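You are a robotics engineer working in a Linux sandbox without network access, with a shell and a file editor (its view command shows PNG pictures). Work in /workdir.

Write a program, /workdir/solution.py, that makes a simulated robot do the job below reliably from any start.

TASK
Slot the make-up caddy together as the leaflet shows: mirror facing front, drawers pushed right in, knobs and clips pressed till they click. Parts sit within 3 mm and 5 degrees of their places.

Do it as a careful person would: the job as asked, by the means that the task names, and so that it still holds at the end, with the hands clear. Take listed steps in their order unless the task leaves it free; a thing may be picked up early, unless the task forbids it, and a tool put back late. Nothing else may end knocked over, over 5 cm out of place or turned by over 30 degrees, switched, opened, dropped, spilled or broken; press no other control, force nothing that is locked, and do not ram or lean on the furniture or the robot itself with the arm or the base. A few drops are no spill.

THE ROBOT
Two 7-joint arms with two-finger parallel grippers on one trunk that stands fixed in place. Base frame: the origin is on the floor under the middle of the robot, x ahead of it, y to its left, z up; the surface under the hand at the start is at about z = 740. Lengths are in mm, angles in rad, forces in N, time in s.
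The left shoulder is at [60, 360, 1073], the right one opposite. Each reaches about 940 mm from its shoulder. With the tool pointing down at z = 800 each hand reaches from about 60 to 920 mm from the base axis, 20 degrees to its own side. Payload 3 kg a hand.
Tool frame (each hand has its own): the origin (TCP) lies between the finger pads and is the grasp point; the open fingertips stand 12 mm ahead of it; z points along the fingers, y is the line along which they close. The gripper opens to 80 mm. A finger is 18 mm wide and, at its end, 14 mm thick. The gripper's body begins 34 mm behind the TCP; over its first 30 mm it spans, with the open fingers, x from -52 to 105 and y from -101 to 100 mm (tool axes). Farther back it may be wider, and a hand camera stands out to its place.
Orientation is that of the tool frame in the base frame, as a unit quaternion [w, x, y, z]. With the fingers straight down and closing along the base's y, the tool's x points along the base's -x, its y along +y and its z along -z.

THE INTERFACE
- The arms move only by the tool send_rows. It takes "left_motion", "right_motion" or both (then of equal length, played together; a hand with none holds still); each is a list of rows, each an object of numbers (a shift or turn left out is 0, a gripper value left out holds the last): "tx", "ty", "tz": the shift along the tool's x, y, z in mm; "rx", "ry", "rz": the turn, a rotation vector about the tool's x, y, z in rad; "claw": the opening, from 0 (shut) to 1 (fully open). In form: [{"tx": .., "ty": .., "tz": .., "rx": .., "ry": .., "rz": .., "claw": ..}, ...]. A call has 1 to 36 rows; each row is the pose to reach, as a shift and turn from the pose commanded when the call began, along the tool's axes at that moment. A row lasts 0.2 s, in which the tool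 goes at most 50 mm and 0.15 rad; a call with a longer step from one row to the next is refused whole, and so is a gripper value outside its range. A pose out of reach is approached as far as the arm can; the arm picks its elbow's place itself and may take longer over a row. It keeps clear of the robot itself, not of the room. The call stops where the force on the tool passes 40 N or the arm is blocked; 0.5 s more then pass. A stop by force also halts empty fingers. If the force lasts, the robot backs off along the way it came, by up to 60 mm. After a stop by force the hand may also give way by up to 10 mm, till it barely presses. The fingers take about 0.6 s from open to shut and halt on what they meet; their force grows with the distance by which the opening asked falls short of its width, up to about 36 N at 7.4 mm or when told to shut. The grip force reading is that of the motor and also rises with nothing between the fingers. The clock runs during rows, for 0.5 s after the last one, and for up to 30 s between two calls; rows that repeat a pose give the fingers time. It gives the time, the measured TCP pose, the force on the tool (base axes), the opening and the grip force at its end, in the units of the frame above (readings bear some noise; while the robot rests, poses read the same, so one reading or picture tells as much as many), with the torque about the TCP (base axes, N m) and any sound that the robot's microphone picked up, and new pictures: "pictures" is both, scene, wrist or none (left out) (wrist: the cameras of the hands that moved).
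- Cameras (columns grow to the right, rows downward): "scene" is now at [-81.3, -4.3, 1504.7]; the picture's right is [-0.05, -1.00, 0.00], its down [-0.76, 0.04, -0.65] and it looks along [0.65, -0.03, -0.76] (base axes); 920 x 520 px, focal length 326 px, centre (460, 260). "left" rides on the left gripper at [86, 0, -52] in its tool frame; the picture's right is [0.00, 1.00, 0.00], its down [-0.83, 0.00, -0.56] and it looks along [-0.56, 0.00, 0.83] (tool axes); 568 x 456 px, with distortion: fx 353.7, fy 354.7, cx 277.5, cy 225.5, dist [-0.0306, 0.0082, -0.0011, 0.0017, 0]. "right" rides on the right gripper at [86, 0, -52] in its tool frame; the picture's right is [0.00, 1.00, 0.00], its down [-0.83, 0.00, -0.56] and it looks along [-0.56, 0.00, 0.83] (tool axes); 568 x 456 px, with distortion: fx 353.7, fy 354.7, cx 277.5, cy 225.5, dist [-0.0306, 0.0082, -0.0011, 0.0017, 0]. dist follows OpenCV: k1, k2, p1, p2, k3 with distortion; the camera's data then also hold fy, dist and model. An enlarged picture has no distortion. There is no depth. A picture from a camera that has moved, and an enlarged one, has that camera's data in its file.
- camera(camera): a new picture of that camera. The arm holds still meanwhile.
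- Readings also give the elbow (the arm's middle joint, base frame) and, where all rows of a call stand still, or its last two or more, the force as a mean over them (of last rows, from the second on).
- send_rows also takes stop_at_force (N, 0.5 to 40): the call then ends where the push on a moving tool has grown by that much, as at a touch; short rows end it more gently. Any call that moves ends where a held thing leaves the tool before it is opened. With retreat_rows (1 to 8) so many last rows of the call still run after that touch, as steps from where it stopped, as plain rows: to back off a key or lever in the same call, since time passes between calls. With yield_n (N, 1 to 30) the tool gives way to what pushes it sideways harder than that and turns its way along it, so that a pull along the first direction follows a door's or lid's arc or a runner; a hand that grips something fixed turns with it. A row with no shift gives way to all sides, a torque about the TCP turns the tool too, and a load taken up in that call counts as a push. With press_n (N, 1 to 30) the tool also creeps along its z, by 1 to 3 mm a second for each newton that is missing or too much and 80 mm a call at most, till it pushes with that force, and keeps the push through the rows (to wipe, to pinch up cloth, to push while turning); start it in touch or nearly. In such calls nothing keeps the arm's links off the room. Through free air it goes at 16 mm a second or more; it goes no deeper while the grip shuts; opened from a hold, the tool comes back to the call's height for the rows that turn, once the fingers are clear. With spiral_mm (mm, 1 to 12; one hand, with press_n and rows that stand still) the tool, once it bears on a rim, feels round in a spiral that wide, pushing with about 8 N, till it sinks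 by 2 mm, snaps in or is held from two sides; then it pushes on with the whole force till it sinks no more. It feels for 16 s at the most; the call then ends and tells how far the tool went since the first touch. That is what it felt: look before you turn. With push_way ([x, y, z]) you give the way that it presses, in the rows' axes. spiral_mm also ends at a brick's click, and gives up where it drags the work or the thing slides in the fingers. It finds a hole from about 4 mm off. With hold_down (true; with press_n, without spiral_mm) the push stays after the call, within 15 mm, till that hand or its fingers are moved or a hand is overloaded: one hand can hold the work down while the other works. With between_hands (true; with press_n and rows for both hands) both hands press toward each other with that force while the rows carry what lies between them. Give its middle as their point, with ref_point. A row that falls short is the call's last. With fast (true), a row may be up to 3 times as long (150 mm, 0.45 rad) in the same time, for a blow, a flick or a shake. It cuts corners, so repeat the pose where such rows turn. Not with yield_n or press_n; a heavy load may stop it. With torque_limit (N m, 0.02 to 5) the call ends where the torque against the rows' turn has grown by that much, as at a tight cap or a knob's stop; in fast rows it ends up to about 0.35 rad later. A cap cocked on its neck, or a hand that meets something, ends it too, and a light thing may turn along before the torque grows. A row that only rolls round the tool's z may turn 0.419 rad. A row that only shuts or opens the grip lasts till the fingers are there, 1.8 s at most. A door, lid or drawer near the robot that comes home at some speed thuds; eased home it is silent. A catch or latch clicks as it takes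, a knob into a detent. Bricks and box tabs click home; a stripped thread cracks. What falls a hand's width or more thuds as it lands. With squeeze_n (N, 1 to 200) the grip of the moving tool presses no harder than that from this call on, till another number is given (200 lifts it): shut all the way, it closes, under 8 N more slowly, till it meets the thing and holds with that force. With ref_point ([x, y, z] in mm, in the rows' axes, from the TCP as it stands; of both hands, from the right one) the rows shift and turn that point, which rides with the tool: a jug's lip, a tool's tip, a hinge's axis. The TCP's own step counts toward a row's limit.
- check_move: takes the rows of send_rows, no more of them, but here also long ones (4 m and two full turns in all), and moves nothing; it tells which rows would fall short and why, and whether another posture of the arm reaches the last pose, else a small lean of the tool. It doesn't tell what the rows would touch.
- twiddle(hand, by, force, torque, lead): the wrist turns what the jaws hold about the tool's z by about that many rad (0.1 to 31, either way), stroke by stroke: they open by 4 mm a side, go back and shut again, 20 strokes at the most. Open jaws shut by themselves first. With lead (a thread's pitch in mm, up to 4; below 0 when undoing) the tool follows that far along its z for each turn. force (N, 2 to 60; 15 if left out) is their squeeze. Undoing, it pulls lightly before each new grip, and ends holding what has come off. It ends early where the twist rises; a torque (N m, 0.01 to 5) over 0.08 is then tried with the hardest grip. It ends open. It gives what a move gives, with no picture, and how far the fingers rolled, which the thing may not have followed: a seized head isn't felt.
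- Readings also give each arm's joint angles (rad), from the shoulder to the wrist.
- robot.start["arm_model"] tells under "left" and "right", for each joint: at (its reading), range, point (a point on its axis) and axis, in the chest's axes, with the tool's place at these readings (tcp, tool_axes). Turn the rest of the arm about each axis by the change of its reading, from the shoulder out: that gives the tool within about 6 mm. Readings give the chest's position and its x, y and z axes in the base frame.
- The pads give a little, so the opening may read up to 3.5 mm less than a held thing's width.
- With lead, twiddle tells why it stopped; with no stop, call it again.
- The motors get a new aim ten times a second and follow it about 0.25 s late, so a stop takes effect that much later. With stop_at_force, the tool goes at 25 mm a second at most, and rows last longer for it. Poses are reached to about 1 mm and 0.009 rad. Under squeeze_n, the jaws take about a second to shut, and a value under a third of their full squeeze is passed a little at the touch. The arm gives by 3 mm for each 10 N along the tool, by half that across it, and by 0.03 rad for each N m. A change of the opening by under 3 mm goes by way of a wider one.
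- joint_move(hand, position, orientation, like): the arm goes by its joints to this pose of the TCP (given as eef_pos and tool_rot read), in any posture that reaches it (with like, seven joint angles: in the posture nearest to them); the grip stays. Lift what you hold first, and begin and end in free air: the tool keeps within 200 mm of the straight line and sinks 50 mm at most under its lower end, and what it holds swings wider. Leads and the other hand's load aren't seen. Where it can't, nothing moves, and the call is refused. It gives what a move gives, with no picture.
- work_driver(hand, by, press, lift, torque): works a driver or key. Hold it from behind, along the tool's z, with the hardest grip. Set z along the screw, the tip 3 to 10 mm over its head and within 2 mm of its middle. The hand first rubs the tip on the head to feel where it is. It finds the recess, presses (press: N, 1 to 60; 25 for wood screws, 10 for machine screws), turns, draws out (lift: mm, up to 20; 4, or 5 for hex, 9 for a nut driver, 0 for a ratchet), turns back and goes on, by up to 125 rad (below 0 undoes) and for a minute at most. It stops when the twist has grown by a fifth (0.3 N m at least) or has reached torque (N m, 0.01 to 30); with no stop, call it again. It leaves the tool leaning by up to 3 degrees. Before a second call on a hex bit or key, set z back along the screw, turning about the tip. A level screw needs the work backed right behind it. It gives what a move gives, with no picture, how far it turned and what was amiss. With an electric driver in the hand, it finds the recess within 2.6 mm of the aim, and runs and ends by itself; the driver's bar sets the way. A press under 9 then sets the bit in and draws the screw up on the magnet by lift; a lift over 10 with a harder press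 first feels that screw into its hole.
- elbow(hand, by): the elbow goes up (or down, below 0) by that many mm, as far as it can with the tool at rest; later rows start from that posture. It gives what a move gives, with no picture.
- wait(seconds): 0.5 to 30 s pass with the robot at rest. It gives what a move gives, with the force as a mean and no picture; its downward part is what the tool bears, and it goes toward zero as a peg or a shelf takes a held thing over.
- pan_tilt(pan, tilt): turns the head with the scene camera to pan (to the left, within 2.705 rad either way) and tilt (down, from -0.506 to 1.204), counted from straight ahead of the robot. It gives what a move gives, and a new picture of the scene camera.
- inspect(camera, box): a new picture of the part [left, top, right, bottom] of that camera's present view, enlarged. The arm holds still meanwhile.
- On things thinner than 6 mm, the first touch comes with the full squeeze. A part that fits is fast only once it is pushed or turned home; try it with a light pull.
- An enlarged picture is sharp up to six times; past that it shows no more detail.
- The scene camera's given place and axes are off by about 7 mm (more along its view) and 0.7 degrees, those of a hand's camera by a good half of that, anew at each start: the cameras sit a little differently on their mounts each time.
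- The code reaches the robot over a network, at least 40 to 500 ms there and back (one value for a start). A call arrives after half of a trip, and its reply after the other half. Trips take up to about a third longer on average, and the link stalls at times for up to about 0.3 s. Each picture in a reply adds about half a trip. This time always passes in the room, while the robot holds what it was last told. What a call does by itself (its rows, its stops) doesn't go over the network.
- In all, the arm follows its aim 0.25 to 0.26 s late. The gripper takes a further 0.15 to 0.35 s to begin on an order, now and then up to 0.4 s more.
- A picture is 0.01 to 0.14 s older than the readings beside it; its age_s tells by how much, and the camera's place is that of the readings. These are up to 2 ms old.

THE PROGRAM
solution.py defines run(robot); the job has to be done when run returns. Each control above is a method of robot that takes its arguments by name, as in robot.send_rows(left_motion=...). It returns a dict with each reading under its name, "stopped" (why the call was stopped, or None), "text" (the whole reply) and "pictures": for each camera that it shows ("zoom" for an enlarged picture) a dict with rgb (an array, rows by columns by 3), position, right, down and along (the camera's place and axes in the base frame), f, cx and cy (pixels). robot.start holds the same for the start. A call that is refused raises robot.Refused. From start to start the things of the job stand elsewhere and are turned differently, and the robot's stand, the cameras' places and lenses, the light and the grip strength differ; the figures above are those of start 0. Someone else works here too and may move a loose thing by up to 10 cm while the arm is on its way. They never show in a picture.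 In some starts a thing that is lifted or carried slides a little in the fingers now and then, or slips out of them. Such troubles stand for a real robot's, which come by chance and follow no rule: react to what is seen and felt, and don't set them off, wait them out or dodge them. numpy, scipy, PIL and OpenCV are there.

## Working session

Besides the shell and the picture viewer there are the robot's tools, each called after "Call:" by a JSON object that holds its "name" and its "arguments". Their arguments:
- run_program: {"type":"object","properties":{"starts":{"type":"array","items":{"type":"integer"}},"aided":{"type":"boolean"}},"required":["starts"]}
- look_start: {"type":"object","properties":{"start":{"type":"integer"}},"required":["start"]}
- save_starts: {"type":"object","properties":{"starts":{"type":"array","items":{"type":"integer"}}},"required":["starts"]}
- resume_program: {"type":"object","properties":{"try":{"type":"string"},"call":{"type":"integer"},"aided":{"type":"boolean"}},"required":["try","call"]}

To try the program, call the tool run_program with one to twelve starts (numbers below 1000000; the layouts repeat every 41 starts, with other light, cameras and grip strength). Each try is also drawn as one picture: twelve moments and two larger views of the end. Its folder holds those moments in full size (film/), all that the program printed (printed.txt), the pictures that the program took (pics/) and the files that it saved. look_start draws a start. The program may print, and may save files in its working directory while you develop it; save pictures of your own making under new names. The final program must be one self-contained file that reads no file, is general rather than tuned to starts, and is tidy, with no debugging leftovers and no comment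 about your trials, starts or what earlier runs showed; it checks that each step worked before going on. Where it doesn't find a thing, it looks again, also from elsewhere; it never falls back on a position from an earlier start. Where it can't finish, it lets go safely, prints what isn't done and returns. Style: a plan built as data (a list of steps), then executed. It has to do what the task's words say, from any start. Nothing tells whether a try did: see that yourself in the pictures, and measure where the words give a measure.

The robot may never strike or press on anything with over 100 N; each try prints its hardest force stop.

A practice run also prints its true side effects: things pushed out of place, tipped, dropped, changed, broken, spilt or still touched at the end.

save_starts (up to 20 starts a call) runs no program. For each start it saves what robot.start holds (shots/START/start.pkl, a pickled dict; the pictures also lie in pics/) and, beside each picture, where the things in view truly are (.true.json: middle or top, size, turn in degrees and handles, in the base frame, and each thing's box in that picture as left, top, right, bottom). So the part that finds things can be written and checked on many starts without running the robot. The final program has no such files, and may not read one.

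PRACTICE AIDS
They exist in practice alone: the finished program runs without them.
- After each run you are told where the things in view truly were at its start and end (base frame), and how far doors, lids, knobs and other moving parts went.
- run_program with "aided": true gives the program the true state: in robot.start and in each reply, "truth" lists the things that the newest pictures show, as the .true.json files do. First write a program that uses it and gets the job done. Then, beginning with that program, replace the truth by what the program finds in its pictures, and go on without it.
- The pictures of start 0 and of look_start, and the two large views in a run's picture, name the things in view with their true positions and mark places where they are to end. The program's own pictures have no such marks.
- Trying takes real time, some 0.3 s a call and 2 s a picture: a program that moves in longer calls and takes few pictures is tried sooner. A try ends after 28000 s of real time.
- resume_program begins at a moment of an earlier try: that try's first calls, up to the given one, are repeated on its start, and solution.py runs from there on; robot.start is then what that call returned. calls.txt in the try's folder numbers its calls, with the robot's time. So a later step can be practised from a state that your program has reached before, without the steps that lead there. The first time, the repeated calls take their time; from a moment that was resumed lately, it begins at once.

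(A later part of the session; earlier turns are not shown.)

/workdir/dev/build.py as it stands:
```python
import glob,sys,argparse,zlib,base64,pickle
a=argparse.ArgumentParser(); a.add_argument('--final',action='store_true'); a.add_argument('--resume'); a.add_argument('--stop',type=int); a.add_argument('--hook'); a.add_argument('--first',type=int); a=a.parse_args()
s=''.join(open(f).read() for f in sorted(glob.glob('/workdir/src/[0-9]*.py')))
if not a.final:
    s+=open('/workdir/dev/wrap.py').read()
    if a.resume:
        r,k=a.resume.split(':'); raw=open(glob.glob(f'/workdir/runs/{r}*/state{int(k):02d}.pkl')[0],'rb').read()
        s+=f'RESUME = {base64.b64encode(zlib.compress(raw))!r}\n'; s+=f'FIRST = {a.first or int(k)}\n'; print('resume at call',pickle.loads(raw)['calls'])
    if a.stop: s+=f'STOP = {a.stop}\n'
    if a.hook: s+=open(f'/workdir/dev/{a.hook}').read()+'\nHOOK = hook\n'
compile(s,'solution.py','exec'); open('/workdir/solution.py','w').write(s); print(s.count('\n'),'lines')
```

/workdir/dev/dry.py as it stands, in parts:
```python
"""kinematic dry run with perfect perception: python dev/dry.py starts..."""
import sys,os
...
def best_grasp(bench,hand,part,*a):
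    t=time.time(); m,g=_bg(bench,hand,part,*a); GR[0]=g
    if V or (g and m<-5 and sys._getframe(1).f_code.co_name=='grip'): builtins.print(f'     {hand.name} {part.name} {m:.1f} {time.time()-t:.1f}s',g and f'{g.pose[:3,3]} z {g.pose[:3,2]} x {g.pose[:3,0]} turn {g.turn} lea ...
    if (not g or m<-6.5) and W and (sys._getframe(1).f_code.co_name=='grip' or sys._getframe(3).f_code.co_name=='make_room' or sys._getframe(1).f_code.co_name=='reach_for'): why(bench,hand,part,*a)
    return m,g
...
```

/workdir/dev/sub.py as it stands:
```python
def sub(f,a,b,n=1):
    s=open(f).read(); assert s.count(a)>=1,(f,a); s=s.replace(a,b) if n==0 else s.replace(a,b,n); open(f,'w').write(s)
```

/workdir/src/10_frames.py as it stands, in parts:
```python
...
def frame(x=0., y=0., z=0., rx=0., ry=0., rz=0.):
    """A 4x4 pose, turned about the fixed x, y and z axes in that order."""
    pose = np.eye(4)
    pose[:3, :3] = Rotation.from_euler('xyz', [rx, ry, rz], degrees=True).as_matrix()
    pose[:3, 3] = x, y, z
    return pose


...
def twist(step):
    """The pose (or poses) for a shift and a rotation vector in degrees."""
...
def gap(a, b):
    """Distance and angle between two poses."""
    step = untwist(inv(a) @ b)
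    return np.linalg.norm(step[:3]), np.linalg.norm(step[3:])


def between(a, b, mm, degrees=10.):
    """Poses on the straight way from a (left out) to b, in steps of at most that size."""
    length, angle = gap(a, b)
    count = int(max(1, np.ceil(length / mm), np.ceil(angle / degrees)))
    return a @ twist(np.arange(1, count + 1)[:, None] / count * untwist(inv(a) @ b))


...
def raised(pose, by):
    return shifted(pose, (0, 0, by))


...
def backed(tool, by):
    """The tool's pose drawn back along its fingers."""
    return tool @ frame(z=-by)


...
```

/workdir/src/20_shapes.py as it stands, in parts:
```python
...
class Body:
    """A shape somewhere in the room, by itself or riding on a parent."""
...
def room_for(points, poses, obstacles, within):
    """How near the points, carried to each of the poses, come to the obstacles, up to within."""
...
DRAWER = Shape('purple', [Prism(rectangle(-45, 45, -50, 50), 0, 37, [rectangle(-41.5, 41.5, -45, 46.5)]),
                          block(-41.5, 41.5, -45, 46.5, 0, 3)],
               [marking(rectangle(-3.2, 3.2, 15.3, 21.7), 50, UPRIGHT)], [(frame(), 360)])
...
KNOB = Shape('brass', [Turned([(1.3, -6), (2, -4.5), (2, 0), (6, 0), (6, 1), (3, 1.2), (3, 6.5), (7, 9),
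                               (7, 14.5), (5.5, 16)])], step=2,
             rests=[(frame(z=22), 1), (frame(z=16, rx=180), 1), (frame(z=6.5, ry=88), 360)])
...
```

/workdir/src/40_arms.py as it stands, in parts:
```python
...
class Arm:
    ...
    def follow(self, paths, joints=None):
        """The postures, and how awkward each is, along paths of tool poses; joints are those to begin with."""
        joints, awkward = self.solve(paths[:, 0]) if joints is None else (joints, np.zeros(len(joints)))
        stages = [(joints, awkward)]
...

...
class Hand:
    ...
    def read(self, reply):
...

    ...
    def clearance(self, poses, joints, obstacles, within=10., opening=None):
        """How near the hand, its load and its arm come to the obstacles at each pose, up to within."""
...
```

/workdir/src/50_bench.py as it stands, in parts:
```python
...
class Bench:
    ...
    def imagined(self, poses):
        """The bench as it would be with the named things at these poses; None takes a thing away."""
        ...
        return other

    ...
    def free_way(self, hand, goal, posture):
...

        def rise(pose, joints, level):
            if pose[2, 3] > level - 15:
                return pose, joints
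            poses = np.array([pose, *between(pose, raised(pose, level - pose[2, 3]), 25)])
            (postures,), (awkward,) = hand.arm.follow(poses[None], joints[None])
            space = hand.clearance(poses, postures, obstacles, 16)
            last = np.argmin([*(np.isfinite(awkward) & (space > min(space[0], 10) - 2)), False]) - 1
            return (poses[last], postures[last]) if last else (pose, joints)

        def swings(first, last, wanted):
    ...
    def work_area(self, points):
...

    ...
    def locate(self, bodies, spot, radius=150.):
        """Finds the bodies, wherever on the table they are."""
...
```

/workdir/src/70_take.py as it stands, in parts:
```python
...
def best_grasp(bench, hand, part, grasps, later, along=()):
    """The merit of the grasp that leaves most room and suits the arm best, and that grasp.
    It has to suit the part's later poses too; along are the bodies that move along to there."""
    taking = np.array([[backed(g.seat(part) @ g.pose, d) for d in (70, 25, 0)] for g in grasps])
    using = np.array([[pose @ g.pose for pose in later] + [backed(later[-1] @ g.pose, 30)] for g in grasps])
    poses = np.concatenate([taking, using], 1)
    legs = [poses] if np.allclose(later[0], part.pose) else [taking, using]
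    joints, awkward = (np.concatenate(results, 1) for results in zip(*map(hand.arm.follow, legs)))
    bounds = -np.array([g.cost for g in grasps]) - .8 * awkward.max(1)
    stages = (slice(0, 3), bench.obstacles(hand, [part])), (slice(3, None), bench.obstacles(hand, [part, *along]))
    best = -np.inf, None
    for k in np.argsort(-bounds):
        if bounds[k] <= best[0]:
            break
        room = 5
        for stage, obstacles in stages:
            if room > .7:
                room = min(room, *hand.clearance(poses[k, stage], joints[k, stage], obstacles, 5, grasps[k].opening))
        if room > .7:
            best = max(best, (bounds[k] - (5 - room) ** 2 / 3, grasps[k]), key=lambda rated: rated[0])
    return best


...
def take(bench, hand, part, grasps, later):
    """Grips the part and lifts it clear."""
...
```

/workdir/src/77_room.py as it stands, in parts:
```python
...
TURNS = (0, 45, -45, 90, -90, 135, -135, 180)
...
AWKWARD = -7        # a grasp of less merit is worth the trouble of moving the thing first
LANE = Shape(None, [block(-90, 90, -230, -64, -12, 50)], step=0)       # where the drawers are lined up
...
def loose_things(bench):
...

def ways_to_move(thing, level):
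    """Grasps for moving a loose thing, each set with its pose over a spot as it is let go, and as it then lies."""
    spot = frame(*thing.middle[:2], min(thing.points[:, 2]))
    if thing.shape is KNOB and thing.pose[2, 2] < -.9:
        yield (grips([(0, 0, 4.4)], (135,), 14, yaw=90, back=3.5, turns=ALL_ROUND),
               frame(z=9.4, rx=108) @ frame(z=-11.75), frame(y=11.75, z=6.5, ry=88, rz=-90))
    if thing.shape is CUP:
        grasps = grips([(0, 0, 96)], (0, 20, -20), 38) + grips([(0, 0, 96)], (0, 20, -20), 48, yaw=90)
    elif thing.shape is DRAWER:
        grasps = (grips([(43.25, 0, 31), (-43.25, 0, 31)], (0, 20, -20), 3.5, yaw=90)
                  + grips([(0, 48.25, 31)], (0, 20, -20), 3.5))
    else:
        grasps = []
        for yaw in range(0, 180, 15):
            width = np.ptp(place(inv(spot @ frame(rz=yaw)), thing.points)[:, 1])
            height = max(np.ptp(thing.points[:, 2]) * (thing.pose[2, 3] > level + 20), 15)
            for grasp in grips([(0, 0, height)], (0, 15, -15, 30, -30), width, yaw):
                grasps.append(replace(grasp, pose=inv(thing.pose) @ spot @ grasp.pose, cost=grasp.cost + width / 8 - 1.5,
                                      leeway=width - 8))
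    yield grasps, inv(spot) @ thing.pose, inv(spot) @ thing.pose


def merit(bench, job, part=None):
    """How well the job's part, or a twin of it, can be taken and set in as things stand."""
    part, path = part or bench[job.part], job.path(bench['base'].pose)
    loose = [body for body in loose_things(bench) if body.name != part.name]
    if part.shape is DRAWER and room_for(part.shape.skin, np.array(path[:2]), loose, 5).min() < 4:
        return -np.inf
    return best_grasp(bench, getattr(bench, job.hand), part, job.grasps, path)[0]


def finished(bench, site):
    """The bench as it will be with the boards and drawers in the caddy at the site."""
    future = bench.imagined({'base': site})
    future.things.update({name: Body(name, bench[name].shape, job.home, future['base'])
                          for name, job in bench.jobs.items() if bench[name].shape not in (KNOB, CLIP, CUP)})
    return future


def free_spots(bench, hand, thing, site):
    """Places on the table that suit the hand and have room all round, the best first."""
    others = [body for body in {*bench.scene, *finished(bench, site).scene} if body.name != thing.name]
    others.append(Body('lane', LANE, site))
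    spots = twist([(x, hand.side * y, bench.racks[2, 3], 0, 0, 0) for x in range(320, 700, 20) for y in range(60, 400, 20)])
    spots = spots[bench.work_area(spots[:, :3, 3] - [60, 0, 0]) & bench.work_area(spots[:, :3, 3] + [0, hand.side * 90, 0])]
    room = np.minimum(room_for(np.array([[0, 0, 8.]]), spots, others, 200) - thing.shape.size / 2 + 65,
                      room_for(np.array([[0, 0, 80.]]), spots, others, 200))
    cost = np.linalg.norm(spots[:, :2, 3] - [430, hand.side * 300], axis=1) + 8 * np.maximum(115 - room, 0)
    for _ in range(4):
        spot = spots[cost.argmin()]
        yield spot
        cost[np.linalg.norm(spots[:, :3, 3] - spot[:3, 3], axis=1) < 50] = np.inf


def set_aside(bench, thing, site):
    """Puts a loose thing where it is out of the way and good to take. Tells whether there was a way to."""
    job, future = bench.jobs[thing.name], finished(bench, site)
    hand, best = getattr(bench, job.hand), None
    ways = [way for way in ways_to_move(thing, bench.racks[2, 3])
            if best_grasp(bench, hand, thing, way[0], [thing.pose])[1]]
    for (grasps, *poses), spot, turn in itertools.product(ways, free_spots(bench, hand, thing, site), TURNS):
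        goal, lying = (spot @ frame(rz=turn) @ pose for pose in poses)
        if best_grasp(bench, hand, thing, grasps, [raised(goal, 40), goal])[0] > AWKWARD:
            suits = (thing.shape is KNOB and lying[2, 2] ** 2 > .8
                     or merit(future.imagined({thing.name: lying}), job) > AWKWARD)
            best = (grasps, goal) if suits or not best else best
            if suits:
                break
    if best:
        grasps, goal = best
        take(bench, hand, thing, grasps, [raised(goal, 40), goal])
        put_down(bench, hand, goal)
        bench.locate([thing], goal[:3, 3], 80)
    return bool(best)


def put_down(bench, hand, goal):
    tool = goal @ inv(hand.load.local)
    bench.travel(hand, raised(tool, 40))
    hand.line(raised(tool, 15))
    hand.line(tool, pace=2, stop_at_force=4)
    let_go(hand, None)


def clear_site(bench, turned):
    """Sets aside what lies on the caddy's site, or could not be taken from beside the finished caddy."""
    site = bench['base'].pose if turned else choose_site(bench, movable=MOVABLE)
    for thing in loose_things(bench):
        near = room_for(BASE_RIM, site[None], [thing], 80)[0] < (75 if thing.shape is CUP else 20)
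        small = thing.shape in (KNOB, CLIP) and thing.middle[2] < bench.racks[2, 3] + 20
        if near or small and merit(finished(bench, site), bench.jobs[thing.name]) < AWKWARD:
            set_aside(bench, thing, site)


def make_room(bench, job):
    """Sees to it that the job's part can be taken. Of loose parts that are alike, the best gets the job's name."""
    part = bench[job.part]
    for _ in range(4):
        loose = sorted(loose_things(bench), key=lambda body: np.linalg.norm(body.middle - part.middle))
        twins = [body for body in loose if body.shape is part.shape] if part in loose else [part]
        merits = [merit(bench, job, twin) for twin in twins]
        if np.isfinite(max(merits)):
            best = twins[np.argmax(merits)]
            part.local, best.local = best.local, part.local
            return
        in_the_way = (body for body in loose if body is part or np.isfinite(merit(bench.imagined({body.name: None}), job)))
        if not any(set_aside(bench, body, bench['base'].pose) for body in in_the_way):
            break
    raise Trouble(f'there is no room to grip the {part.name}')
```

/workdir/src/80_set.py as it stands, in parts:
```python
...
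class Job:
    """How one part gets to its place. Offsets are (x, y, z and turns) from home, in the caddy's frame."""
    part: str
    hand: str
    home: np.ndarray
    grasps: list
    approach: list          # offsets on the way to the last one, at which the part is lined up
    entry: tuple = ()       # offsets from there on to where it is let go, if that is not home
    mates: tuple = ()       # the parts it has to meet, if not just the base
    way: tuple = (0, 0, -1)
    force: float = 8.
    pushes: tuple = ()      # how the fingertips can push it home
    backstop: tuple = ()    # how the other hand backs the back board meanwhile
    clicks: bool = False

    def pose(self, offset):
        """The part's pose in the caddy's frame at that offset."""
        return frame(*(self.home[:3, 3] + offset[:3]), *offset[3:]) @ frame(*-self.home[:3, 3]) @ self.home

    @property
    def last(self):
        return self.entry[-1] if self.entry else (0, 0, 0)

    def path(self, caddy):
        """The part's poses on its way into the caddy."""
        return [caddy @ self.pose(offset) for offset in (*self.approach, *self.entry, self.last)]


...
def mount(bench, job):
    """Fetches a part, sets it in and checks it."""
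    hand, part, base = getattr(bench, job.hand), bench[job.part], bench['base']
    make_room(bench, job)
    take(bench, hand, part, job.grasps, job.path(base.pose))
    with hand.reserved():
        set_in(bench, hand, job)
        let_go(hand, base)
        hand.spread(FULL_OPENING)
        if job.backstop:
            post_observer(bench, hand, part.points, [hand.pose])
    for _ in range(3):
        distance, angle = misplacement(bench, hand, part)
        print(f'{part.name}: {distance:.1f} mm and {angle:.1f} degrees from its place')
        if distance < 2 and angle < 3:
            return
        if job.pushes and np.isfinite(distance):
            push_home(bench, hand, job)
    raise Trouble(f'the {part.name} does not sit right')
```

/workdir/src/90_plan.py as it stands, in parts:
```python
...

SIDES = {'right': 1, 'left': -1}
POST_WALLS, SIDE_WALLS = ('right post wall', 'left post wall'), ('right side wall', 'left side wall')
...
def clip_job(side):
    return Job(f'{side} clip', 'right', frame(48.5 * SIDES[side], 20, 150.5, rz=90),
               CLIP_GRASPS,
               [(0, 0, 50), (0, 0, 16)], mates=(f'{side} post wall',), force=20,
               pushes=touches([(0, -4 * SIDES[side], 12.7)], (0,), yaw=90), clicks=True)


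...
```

```bash
cd /workdir; python - <<'E'
exec(open('dev/sub.py').read())
f='src/50_bench.py'
sub(f,"""        def rise(pose, joints, level):
            if pose[2, 3] > level - 15:
                return pose, joints
            poses = np.array([pose, *between(pose, raised(pose, level - pose[2, 3]), 25)])
            (postures,), (awkward,) = hand.arm.follow(poses[None], joints[None])
            space = hand.clearance(poses, postures, obstacles, 16)
            last = np.argmin([*(np.isfinite(awkward) & (space > min(space[0], 10) - 2)), False]) - 1
            return (poses[last], postures[last]) if last else (pose, joints)
""","""        def passable(poses, joints):
            (postures,), (awkward,) = hand.arm.follow(poses[None], joints[None])
            space = hand.clearance(poses, postures, obstacles, 12)
            return postures, np.isfinite(awkward) & (space > min(space[poses[:, 2, 3].argmin()], 10) - 2) & (space > -3)

        def rise(pose, joints, level):
            if pose[2, 3] < level - 15:
                poses = np.array([pose, *between(pose, raised(pose, level - pose[2, 3]), 25)])
                postures, free = passable(poses, joints)
                for last in range(np.argmin([*free[1:], False]), 0, -1):
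                    if pose is not goal or passable(poses[last::-1], postures[last])[1].all():
                        return poses[last], postures[last]
            return pose, joints
""")
f='src/70_take.py'
sub(f,"+ [backed(later[-1] @ g.pose, 30)] for g","+ [backed(later[-1] @ g.pose, d) for d in (30, 70)] for g")
f='src/77_room.py'
s=open(f).read(); i=s.index('def merit'); j=s.index('def finished')
s=s[:i]+'''def merit(bench, job, part=None):
    """How well the job's part, or a twin of it, can be taken and set in as things stand, and by which hand."""
    part, path = part or bench[job.part], job.path(bench['base'].pose)
    loose = [body for body in loose_things(bench) if body.name != part.name]
    if part.shape is DRAWER and room_for(part.shape.skin, np.array(path[:2]), loose, 5).min() < 4:
        return -np.inf, ''
    return max((best_grasp(bench, getattr(bench, hand), part, job.grasps, path)[0], hand) for hand in job.hands)


'''+s[j:]
i=s.index('def free_spots'); j=s.index('def put_down')
s=s[:i]+'''def free_spots(bench, hand, thing, site):
    """Places on the table that suit the hand and have room all round, the best first."""
    others = [body for body in {*bench.scene, *finished(bench, site).scene} if body.name != thing.name]
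    others.append(Body('lane', LANE, site))
    spots = twist([(x, hand.side * y, bench.racks[2, 3], 0, 0, 0) for x in range(350, 740, 20) for y in range(40, 400, 20)])
    spots = spots[bench.work_area(spots[:, :3, 3] + [-60, hand.side * 130, 0])]
    room = np.minimum(room_for(np.array([[0, 0, 8.]]), spots, others, 200) - thing.shape.size / 2 + 75,
                      room_for(np.array([[0, 0, 80.]]), spots, others, 200))
    wish = (450, hand.side * (300 if hand.name in bench.jobs[thing.name].hands else 100))
    cost = np.linalg.norm(spots[:, :2, 3] - wish, axis=1) + 8 * np.maximum(115 - room, 0)
    for _ in range(4):
        spot = spots[cost.argmin()]
        yield spot
        cost[np.linalg.norm(spots[:, :3, 3] - spot[:3, 3], axis=1) < 60] = np.inf


def moves(bench, thing, site):
    """Ways to put a loose thing elsewhere: hand, grasps, its pose as it is let go and as it then lies."""
    hands = sorted((bench.left, bench.right), key=lambda hand: hand.name not in bench.jobs[thing.name].hands)
    for (grasps, *poses), hand in itertools.product(ways_to_move(thing, bench.racks[2, 3]), hands):
        taking = best_grasp(bench, hand, thing, grasps, [thing.pose])[0]
        if np.isfinite(taking):
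            for spot, turn in itertools.product(free_spots(bench, hand, thing, site), TURNS):
                goal, lying = (spot @ frame(rz=turn) @ pose for pose in poses)
                if best_grasp(bench, hand, thing, grasps, [raised(goal, 40), goal])[0] > min(taking - 1, -4):
                    yield hand, grasps, goal, lying


def set_aside(bench, thing, site):
    """Puts a loose thing where it is out of the way and good to take. Tells whether there was a way to."""
    future, best = finished(bench, site), None
    for hand, grasps, goal, lying in moves(bench, thing, site):
        if merit(future.imagined({thing.name: lying}), bench.jobs[thing.name])[0] > AWKWARD:
            best = hand, grasps, goal
            break
        if not best and gap(goal, thing.pose)[0] > 70:
            best = hand, grasps, goal
        if on_its_head(thing.shape, lying):
            break
    if best:
        hand, grasps, goal = best
        take(bench, hand, thing, grasps, [raised(goal, 40), goal])
        put_down(bench, hand, goal)
        bench.locate([thing], goal[:3, 3], 80)
    return bool(best)


'''+s[j:]
s=s.replace("if thing.shape is KNOB and thing.pose[2, 2] < -.9:","if on_its_head(thing.shape, thing.pose):")
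s=s.replace("def ways_to_move","def on_its_head(shape, pose):\n    return shape is KNOB and pose[2, 2] < -.9\n\n\ndef ways_to_move")
s=s.replace("bench.jobs[thing.name]) < AWKWARD","bench.jobs[thing.name])[0] < AWKWARD")
s=s.replace('''"""Sees to it that the job's part can be taken. Of loose parts that are alike, the best gets the job's name."""''','''"""Sees to it that the job's part can be taken, and returns the hand for it.
    Of loose parts that are alike, the one that is best to take gets the job's name."""''')
s=s.replace("""        merits = [merit(bench, job, twin) for twin in twins]
        if np.isfinite(max(merits)):
            best = twins[np.argmax(merits)]
            part.local, best.local = best.local, part.local
            return
""","""        (rating, hand), best = max(((merit(bench, job, twin), twin) for twin in twins), key=lambda rated: rated[0])
        if np.isfinite(rating):
            part.local, best.local = best.local, part.local
            return getattr(bench, hand)
""")
s=s.replace("{body.name: None}), job)))","{body.name: None}), job)[0]))")
open(f,'w').write(s)
sub('src/80_set.py',"    hand: str\n","    hands: tuple\n")
sub('src/80_set.py',"""    hand, part, base = getattr(bench, job.hand), bench[job.part], bench['base']
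    make_room(bench, job)
""","""    hand, part, base = make_room(bench, job), bench[job.part], bench['base']
""")
s=open('src/90_plan.py').read()
s=s.replace(" clip', 'right',"," clip', RIGHT + LEFT,")
import re
s=re.sub(r"(return Job\(f?'[^']*'), 'left',",r"\1, LEFT,",s); s=re.sub(r"(return Job\(f?'[^']*'), 'right',",r"\1, RIGHT,",s)
s=s.replace("SIDES = {","LEFT, RIGHT = ('left',), ('right',)\nSIDES = {")
open('src/90_plan.py','w').write(s)
sub('dev/dry.py',"m<-5 and","m<-6 and")
E
(python dev/dry.py 0 2 4 6 8 -n > /tmp/d0.txt 2>&1 &  python dev/dry.py 1 3 5 7 9 -n > /tmp/d1.txt 2>&1; wait); cut -c1-330 /tmp/d0.txt /tmp/d1.txt
```

```text
== start 0
     aside clear the site : right clip [668.83  -8.86 746.35] -> [410.   300.   746.35] True 5s
     aside left divider : cup [702. 384. 790.] -> [410. 180. 790.] True 1s
   site [485. -65.   0.] calls 507 64s
== start 2
     left left clip -6.5 0.3s [ 0. -0. 15.] z [-0.03  0.26 -0.97] x [-0.12  0.96  0.26] turn 0 lean 0
     aside clear the site : left clip [ 625.7  -192.47  746.35] -> [350.   260.   746.35] True 5s
     aside clear the site : lower knob [ 675.18 -110.7   751.  ] -> [ 410. -380.  751.] True 16s
     aside clear round the caddy : lower knob [ 410. -380.  751.] -> [ 410. -380.  751.] False 10s
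     aside upper knob : upper knob [ 410. -380.  751.] -> [ 456.18 -380.    746.67] True 4s
   site [485. -65.   0.] calls 528 94s
== start 4
     aside clear the site : right clip [660.99 -55.31 746.35] -> [660.99 -55.31 746.35] False 3s
     aside clear the site : lower knob [651.78 -90.92 746.67] -> [ 350.   -380.    746.67] True 5s
     aside clear round the caddy : right clip [660.99 -55.31 746.35] -> [350.   160.   746.35] True 6s
   site [485. -95.  -0.] calls 510 65s
== start 6
     aside clear the site : left clip [ 660.27 -128.59  746.35] -> [410.   280.   746.35] True 4s
   site [485. -65.   0.] calls 494 51s
== start 8
     aside clear the site : lower knob [ 652.87 -160.18  751.  ] -> [ 410. -360.  751.] True 11s
     aside clear round the caddy : lower knob [ 410. -360.  751.] -> [ 410. -360.  751.] False 5s
     aside upper knob : upper knob [ 410. -360.  751.] -> [ 456.18 -380.    746.67] True 5s
   site [485. -65.  -0.] calls 505 64s
== start 1
     aside clear the site : right clip [ 746.46 -108.15  746.35] -> [ 350.   -380.    746.35] True 6s
     aside clear the site : lower knob [641.59  -2.6  746.67] -> [ 430.   -380.    746.67] True 9s
     right back board -7.7 1.0s [70.  0. 82.] z [-0.26  0.   -0.97] x [-0.97  0.    0.26] turn 0 lean 3
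   site [485. -65.   0.] calls 507 64s
== start 3
   site [485. -95.   0.] calls 475 53s
== start 5
     left left clip -6.2 2.0s [ 0.  0. 15.] z [-0.15 -0.21 -0.97] x [-0.56 -0.79  0.26] turn 0 lean 0
     aside clear the site : left clip [693.63 -34.54 746.35] -> [430.   260.   746.35] True 8s
     aside clear the site : lower knob [647.37  17.   751.  ] -> [390. 120. 751.] True 65s
     aside clear round the caddy : lower knob [390. 120. 751.] -> [ 670. -220.  751.] True 14s
     aside left divider : cup [774. 262. 790.] -> [350. 180. 790.] True 1s
     aside upper knob : upper knob [ 670. -220.  751.] -> [ 350.   -386.18  746.67] True 5s
   ! left clip : right near other arm 10
   site [485. -65.  -0.] calls 555 145s
== start 7
     aside clear the site : right clip [ 671.15 -141.95  746.35] -> [410.   300.   746.35] True 2s
     aside clear the site : lower knob [645.11  14.8  746.67] -> [ 450.   -380.    746.67] True 9s
     right back board -7.7 0.9s [70.  0. 82.] z [-0.26  0.   -0.97] x [-0.97  0.    0.26] turn 0 lean 3
     aside lower drawer : lower drawer [ 536.  -216.   758.5] -> [ 350.  -380.   758.5] True 1s
   site [485. -65.  -0.] calls 519 51s
== start 9
     aside clear the site : left clip [ 701.78 -146.09  746.35] -> [ 701.78 -146.09  746.35] False 2s
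     aside clear round the caddy : left clip [ 701.78 -146.09  746.35] -> [ 410.   -360.    746.35] True 8s
     aside lower drawer : lower drawer [ 503.  -289.   758.5] -> [ 350.  -340.   758.5] True 1s
   site [485. -65.   0.] calls 505 53s
```

```bash
cd /workdir; python dev/build.py
```

```text
2018 lines
```

Call:
{"name": "run_program", "arguments": {"starts": [0,2,3], "aided": true}}

```text
start 0: the program ran to its end; ended at 928 s after 441 calls; force stops 0; side effects: none; picture: runs/017_start0/film.png
truly, at the start (base frame, mm): caddy base middle [478.0, -66.0, 746.0], turned -143.0 degrees; sloping side wall middle [578.0, 238.0, 792.0], turned -90.0 degrees; left post wall middle [578.0, 151.0, 830.0], turned -90.0 degrees; sloping side wall middle [578.0, 196.0, 792.0], turned -90.0 degrees; right post wall middle [578.0, 115.0, 830.0], turned -90.0 degrees; pocket front middle [701.0, 240.0, 772.0], turned 90.0 degrees; pocket divider middle [746.0, 240.0, 782.0], turned 90.0 degrees; pocket front middle [701.0, 144.0, 772.0], turned -90.0 degrees; pocket divider middle [746.0, 144.0, 782.0], turned -90.0 degrees; arched mirror middle [790.0, 192.0, 783.0], turned -90.0 degrees; long back board middle [793.0, -75.0, 788.0], turned -90.0 degrees; drawer shelf middle [726.0, -290.0, 758.0], turned -90.0 degrees; window board middle [724.0, -427.0, 758.0], turned -90.0 degrees; small drawer middle [583.0, -301.0, 759.0], turned -99.0 degrees; small drawer middle [555.0, -442.0, 759.0], turned -67.0 degrees; brush cup middle [702.0, 384.0, 790.0], turned 4.0 degrees
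truly, at the end (base frame, mm): caddy base middle [486.0, -61.0, 746.0], turned 0.0 degrees; sloping side wall middle [373.0, -61.0, 790.0], turned 0.0 degrees; left post wall middle [441.0, -61.0, 828.0], turned 0.0 degrees; sloping side wall middle [600.0, -61.0, 790.0], turned 0.0 degrees; right post wall middle [533.0, -61.0, 828.0], turned 0.0 degrees; pocket front middle [399.0, -107.0, 770.0], turned 180.0 degrees; pocket divider middle [399.0, -61.0, 780.0], turned 179.0 degrees; pocket front middle [574.0, -108.0, 770.0], turned 0.0 degrees; pocket divider middle [574.0, -62.0, 780.0], turned 0.0 degrees; arched mirror middle [790.0, 192.0, 783.0], turned -90.0 degrees; long back board middle [487.0, -14.0, 794.0], turned 180.0 degrees; drawer shelf middle [487.0, -64.0, 798.0], turned 0.0 degrees; window board middle [724.0, -427.0, 758.0], turned -90.0 degrees; small drawer middle [583.0, -301.0, 759.0], turned -99.0 degrees; small drawer middle [555.0, -442.0, 759.0], turned -67.0 degrees; brush cup middle [408.0, 183.0, 790.0], turned 3.0 degrees
right post wall: 0.5 mm and 0.3 degrees from its place
left post wall: 0.7 mm and 0.2 degrees from its place
right side wall: 0.2 mm and 0.3 degrees from its place
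left side wall: 0.5 mm and 0.2 degrees from its place
back board: 0.2 mm and 0.4 degrees from its place
right pocket front: 0.1 mm and 0.9 degrees from its place
left pocket front: 0.5 mm and 0.2 degrees from its place
right divider: 0.4 mm and 0.3 degrees from its place
left divider: 0.6 mm and 0.3 degrees from its place
shelf: 36.4 mm and 0.1 degrees from its place
shelf: 2.0 mm and 0.3 degrees from its place
shelf: 2.1 mm and 0.3 degrees from its place
Stopped: the shelf does not sit right.
Not done: shelf; window board; lower drawer; upper drawer; lower knob; upper knob; mirror; right clip; left clip; cup.

start 2: the program ran to its end; ended at 756 s after 352 calls; force stops 0; side effects: kit divider left is still touched; picture: runs/017_start2/film.png
truly, at the start (base frame, mm): caddy base middle [510.0, -38.0, 746.0], turned -4.0 degrees; sloping side wall middle [578.0, 188.0, 792.0], turned -90.0 degrees; left post wall middle [578.0, 102.0, 830.0], turned -90.0 degrees; sloping side wall middle [578.0, 146.0, 792.0], turned -90.0 degrees; right post wall middle [578.0, 65.0, 830.0], turned -90.0 degrees; pocket front middle [701.0, 190.0, 772.0], turned 90.0 degrees; pocket divider middle [746.0, 190.0, 782.0], turned 90.0 degrees; pocket front middle [701.0, 94.0, 772.0], turned -90.0 degrees; pocket divider middle [746.0, 94.0, 782.0], turned -90.0 degrees; arched mirror middle [790.0, 142.0, 783.0], turned -90.0 degrees; long back board middle [793.0, -125.0, 788.0], turned -90.0 degrees; drawer shelf middle [734.0, -332.0, 758.0], turned -91.0 degrees; window board middle [724.0, -477.0, 758.0], turned -90.0 degrees; small drawer middle [534.0, -298.0, 759.0], turned -115.0 degrees; small drawer middle [541.0, -477.0, 759.0], turned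 -108.0 degrees; brush cup middle [503.0, 297.0, 790.0], turned -15.0 degrees
truly, at the end (base frame, mm): caddy base middle [487.0, -65.0, 746.0], turned 0.0 degrees; sloping side wall middle [373.0, -64.0, 790.0], turned 0.0 degrees; left post wall middle [441.0, -64.0, 828.0], turned 0.0 degrees; sloping side wall middle [600.0, -65.0, 790.0], turned 0.0 degrees; right post wall middle [533.0, -65.0, 828.0], turned 0.0 degrees; pocket front middle [399.0, -110.0, 770.0], turned 180.0 degrees; pocket divider middle [396.0, -64.0, 853.0], turned 179.0 degrees; pocket front middle [574.0, -111.0, 770.0], turned 0.0 degrees; pocket divider middle [575.0, -65.0, 780.0], turned 0.0 degrees; arched mirror middle [790.0, 142.0, 783.0], turned -90.0 degrees; long back board middle [487.0, -18.0, 794.0], turned 180.0 degrees; drawer shelf middle [734.0, -332.0, 758.0], turned -91.0 degrees; window board middle [724.0, -477.0, 758.0], turned -90.0 degrees; small drawer middle [534.0, -298.0, 759.0], turned -115.0 degrees; small drawer middle [541.0, -477.0, 759.0], turned -108.0 degrees; brush cup middle [503.0, 297.0, 790.0], turned -15.0 degrees
right post wall: 0.5 mm and 0.1 degrees from its place
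left post wall: 1.3 mm and 0.2 degrees from its place
right side wall: 0.4 mm and 0.2 degrees from its place
left side wall: 0.6 mm and 0.1 degrees from its place
back board: 0.5 mm and 0.2 degrees from its place
right pocket front: 0.5 mm and 0.8 degrees from its place
left pocket front: 0.7 mm and 0.2 degrees from its place
right divider: 0.3 mm and 0.4 degrees from its place
Stopped: the left divider does not go in.
Not done: left divider; shelf; window board; lower drawer; upper drawer; lower knob; upper knob; mirror; right clip; left clip; cup.

start 3: the program ran to its end; ended at 398 s after 195 calls; force stops 0; side effects: none; picture: runs/017_start3/film.png
truly, at the start (base frame, mm): caddy base middle [437.0, -99.0, 746.0], turned -3.0 degrees; sloping side wall middle [578.0, 138.0, 792.0], turned -90.0 degrees; left post wall middle [578.0, 52.0, 830.0], turned -90.0 degrees; sloping side wall middle [578.0, 96.0, 792.0], turned -90.0 degrees; right post wall middle [578.0, 15.0, 830.0], turned -90.0 degrees; pocket front middle [701.0, 140.0, 772.0], turned 90.0 degrees; pocket divider middle [746.0, 140.0, 782.0], turned 90.0 degrees; pocket front middle [701.0, 44.0, 772.0], turned -90.0 degrees; pocket divider middle [746.0, 44.0, 782.0], turned -90.0 degrees; arched mirror middle [790.0, 92.0, 783.0], turned -90.0 degrees; long back board middle [793.0, -175.0, 788.0], turned -90.0 degrees; drawer shelf middle [726.0, -390.0, 758.0], turned -90.0 degrees; window board middle [724.0, -527.0, 758.0], turned -90.0 degrees; small drawer middle [524.0, -303.0, 759.0], turned -103.0 degrees; small drawer middle [508.0, -445.0, 759.0], turned -125.0 degrees; brush cup middle [546.0, 277.0, 790.0], turned -138.0 degrees
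truly, at the end (base frame, mm): caddy base middle [485.0, -97.0, 746.0], turned 0.0 degrees; sloping side wall middle [371.0, -97.0, 790.0], turned 0.0 degrees; left post wall middle [439.0, -97.0, 828.0], turned 0.0 degrees; sloping side wall middle [598.0, -98.0, 790.0], turned 0.0 degrees; right post wall middle [531.0, -97.0, 828.0], turned 0.0 degrees; pocket front middle [701.0, 140.0, 772.0], turned 90.0 degrees; pocket divider middle [746.0, 140.0, 782.0], turned 90.0 degrees; pocket front middle [701.0, 44.0, 772.0], turned -90.0 degrees; pocket divider middle [746.0, 44.0, 782.0], turned -90.0 degrees; arched mirror middle [790.0, 92.0, 783.0], turned -90.0 degrees; long back board middle [827.0, -191.0, 787.0], turned -89.0 degrees; drawer shelf middle [726.0, -390.0, 758.0], turned -90.0 degrees; window board middle [724.0, -527.0, 758.0], turned -90.0 degrees; small drawer middle [524.0, -303.0, 759.0], turned -103.0 degrees; small drawer middle [508.0, -445.0, 759.0], turned -125.0 degrees; brush cup middle [546.0, 277.0, 790.0], turned -138.0 degrees
right post wall: 0.7 mm and 0.3 degrees from its place
left post wall: 0.9 mm and 0.3 degrees from its place
right side wall: 0.7 mm and 0.2 degrees from its place
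left side wall: 0.4 mm and 0.3 degrees from its place
Stopped: the right hand met something on its way.
Not done: back board; right pocket front; left pocket front; right divider; left divider; shelf; window board; lower drawer; upper drawer; lower knob; upper knob; mirror; right clip; left clip; cup.
```

```bash
cd /workdir; ls; ls runs | tail -20; wc -l src/*.py dev/*.py
```

```text
dev
pics
runs
shots
solution.py
src
start0
007_start2
007_start23
007_start27
007_start29
007_start3
007_start5
007_start7
007_start9
008_start0
009_start0
010_start0
011_start0
012_start0
013_start0
014_start0
015_start0
016_start0
017_start0
017_start2
017_start3
   104 src/10_frames.py
   346 src/20_shapes.py
   292 src/30_vision.py
   242 src/40_arms.py
   182 src/50_bench.py
   110 src/60_survey.py
   112 src/70_take.py
    63 src/75_turn.py
   142 src/77_room.py
   185 src/80_set.py
   126 src/90_plan.py
   104 dev/base.py
    11 dev/build.py
    28 dev/cal1.py
    18 dev/cal2.py
    32 dev/col.py
   122 dev/dry.py
    13 dev/ex1.py
    22 dev/ex2.py
    27 dev/ex3.py
    11 dev/ex4.py
    17 dev/ex5.py
    25 dev/ex6.py
    22 dev/ex7.py
    23 dev/h_err.py
    28 dev/h_ik.py
    39 dev/lib.py
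    62 dev/meas.py
    20 dev/mont.py
     2 dev/sub.py
    13 dev/t1.py
    23 dev/t10.py
     6 dev/t11.py
    11 dev/t2.py
     9 dev/t3.py
     7 dev/t4.py
    22 dev/t5.py
     9 dev/t6.py
    10 dev/t7.py
    21 dev/t8.py
    11 dev/t9.py
   114 dev/wrap.py
  2786 total
```

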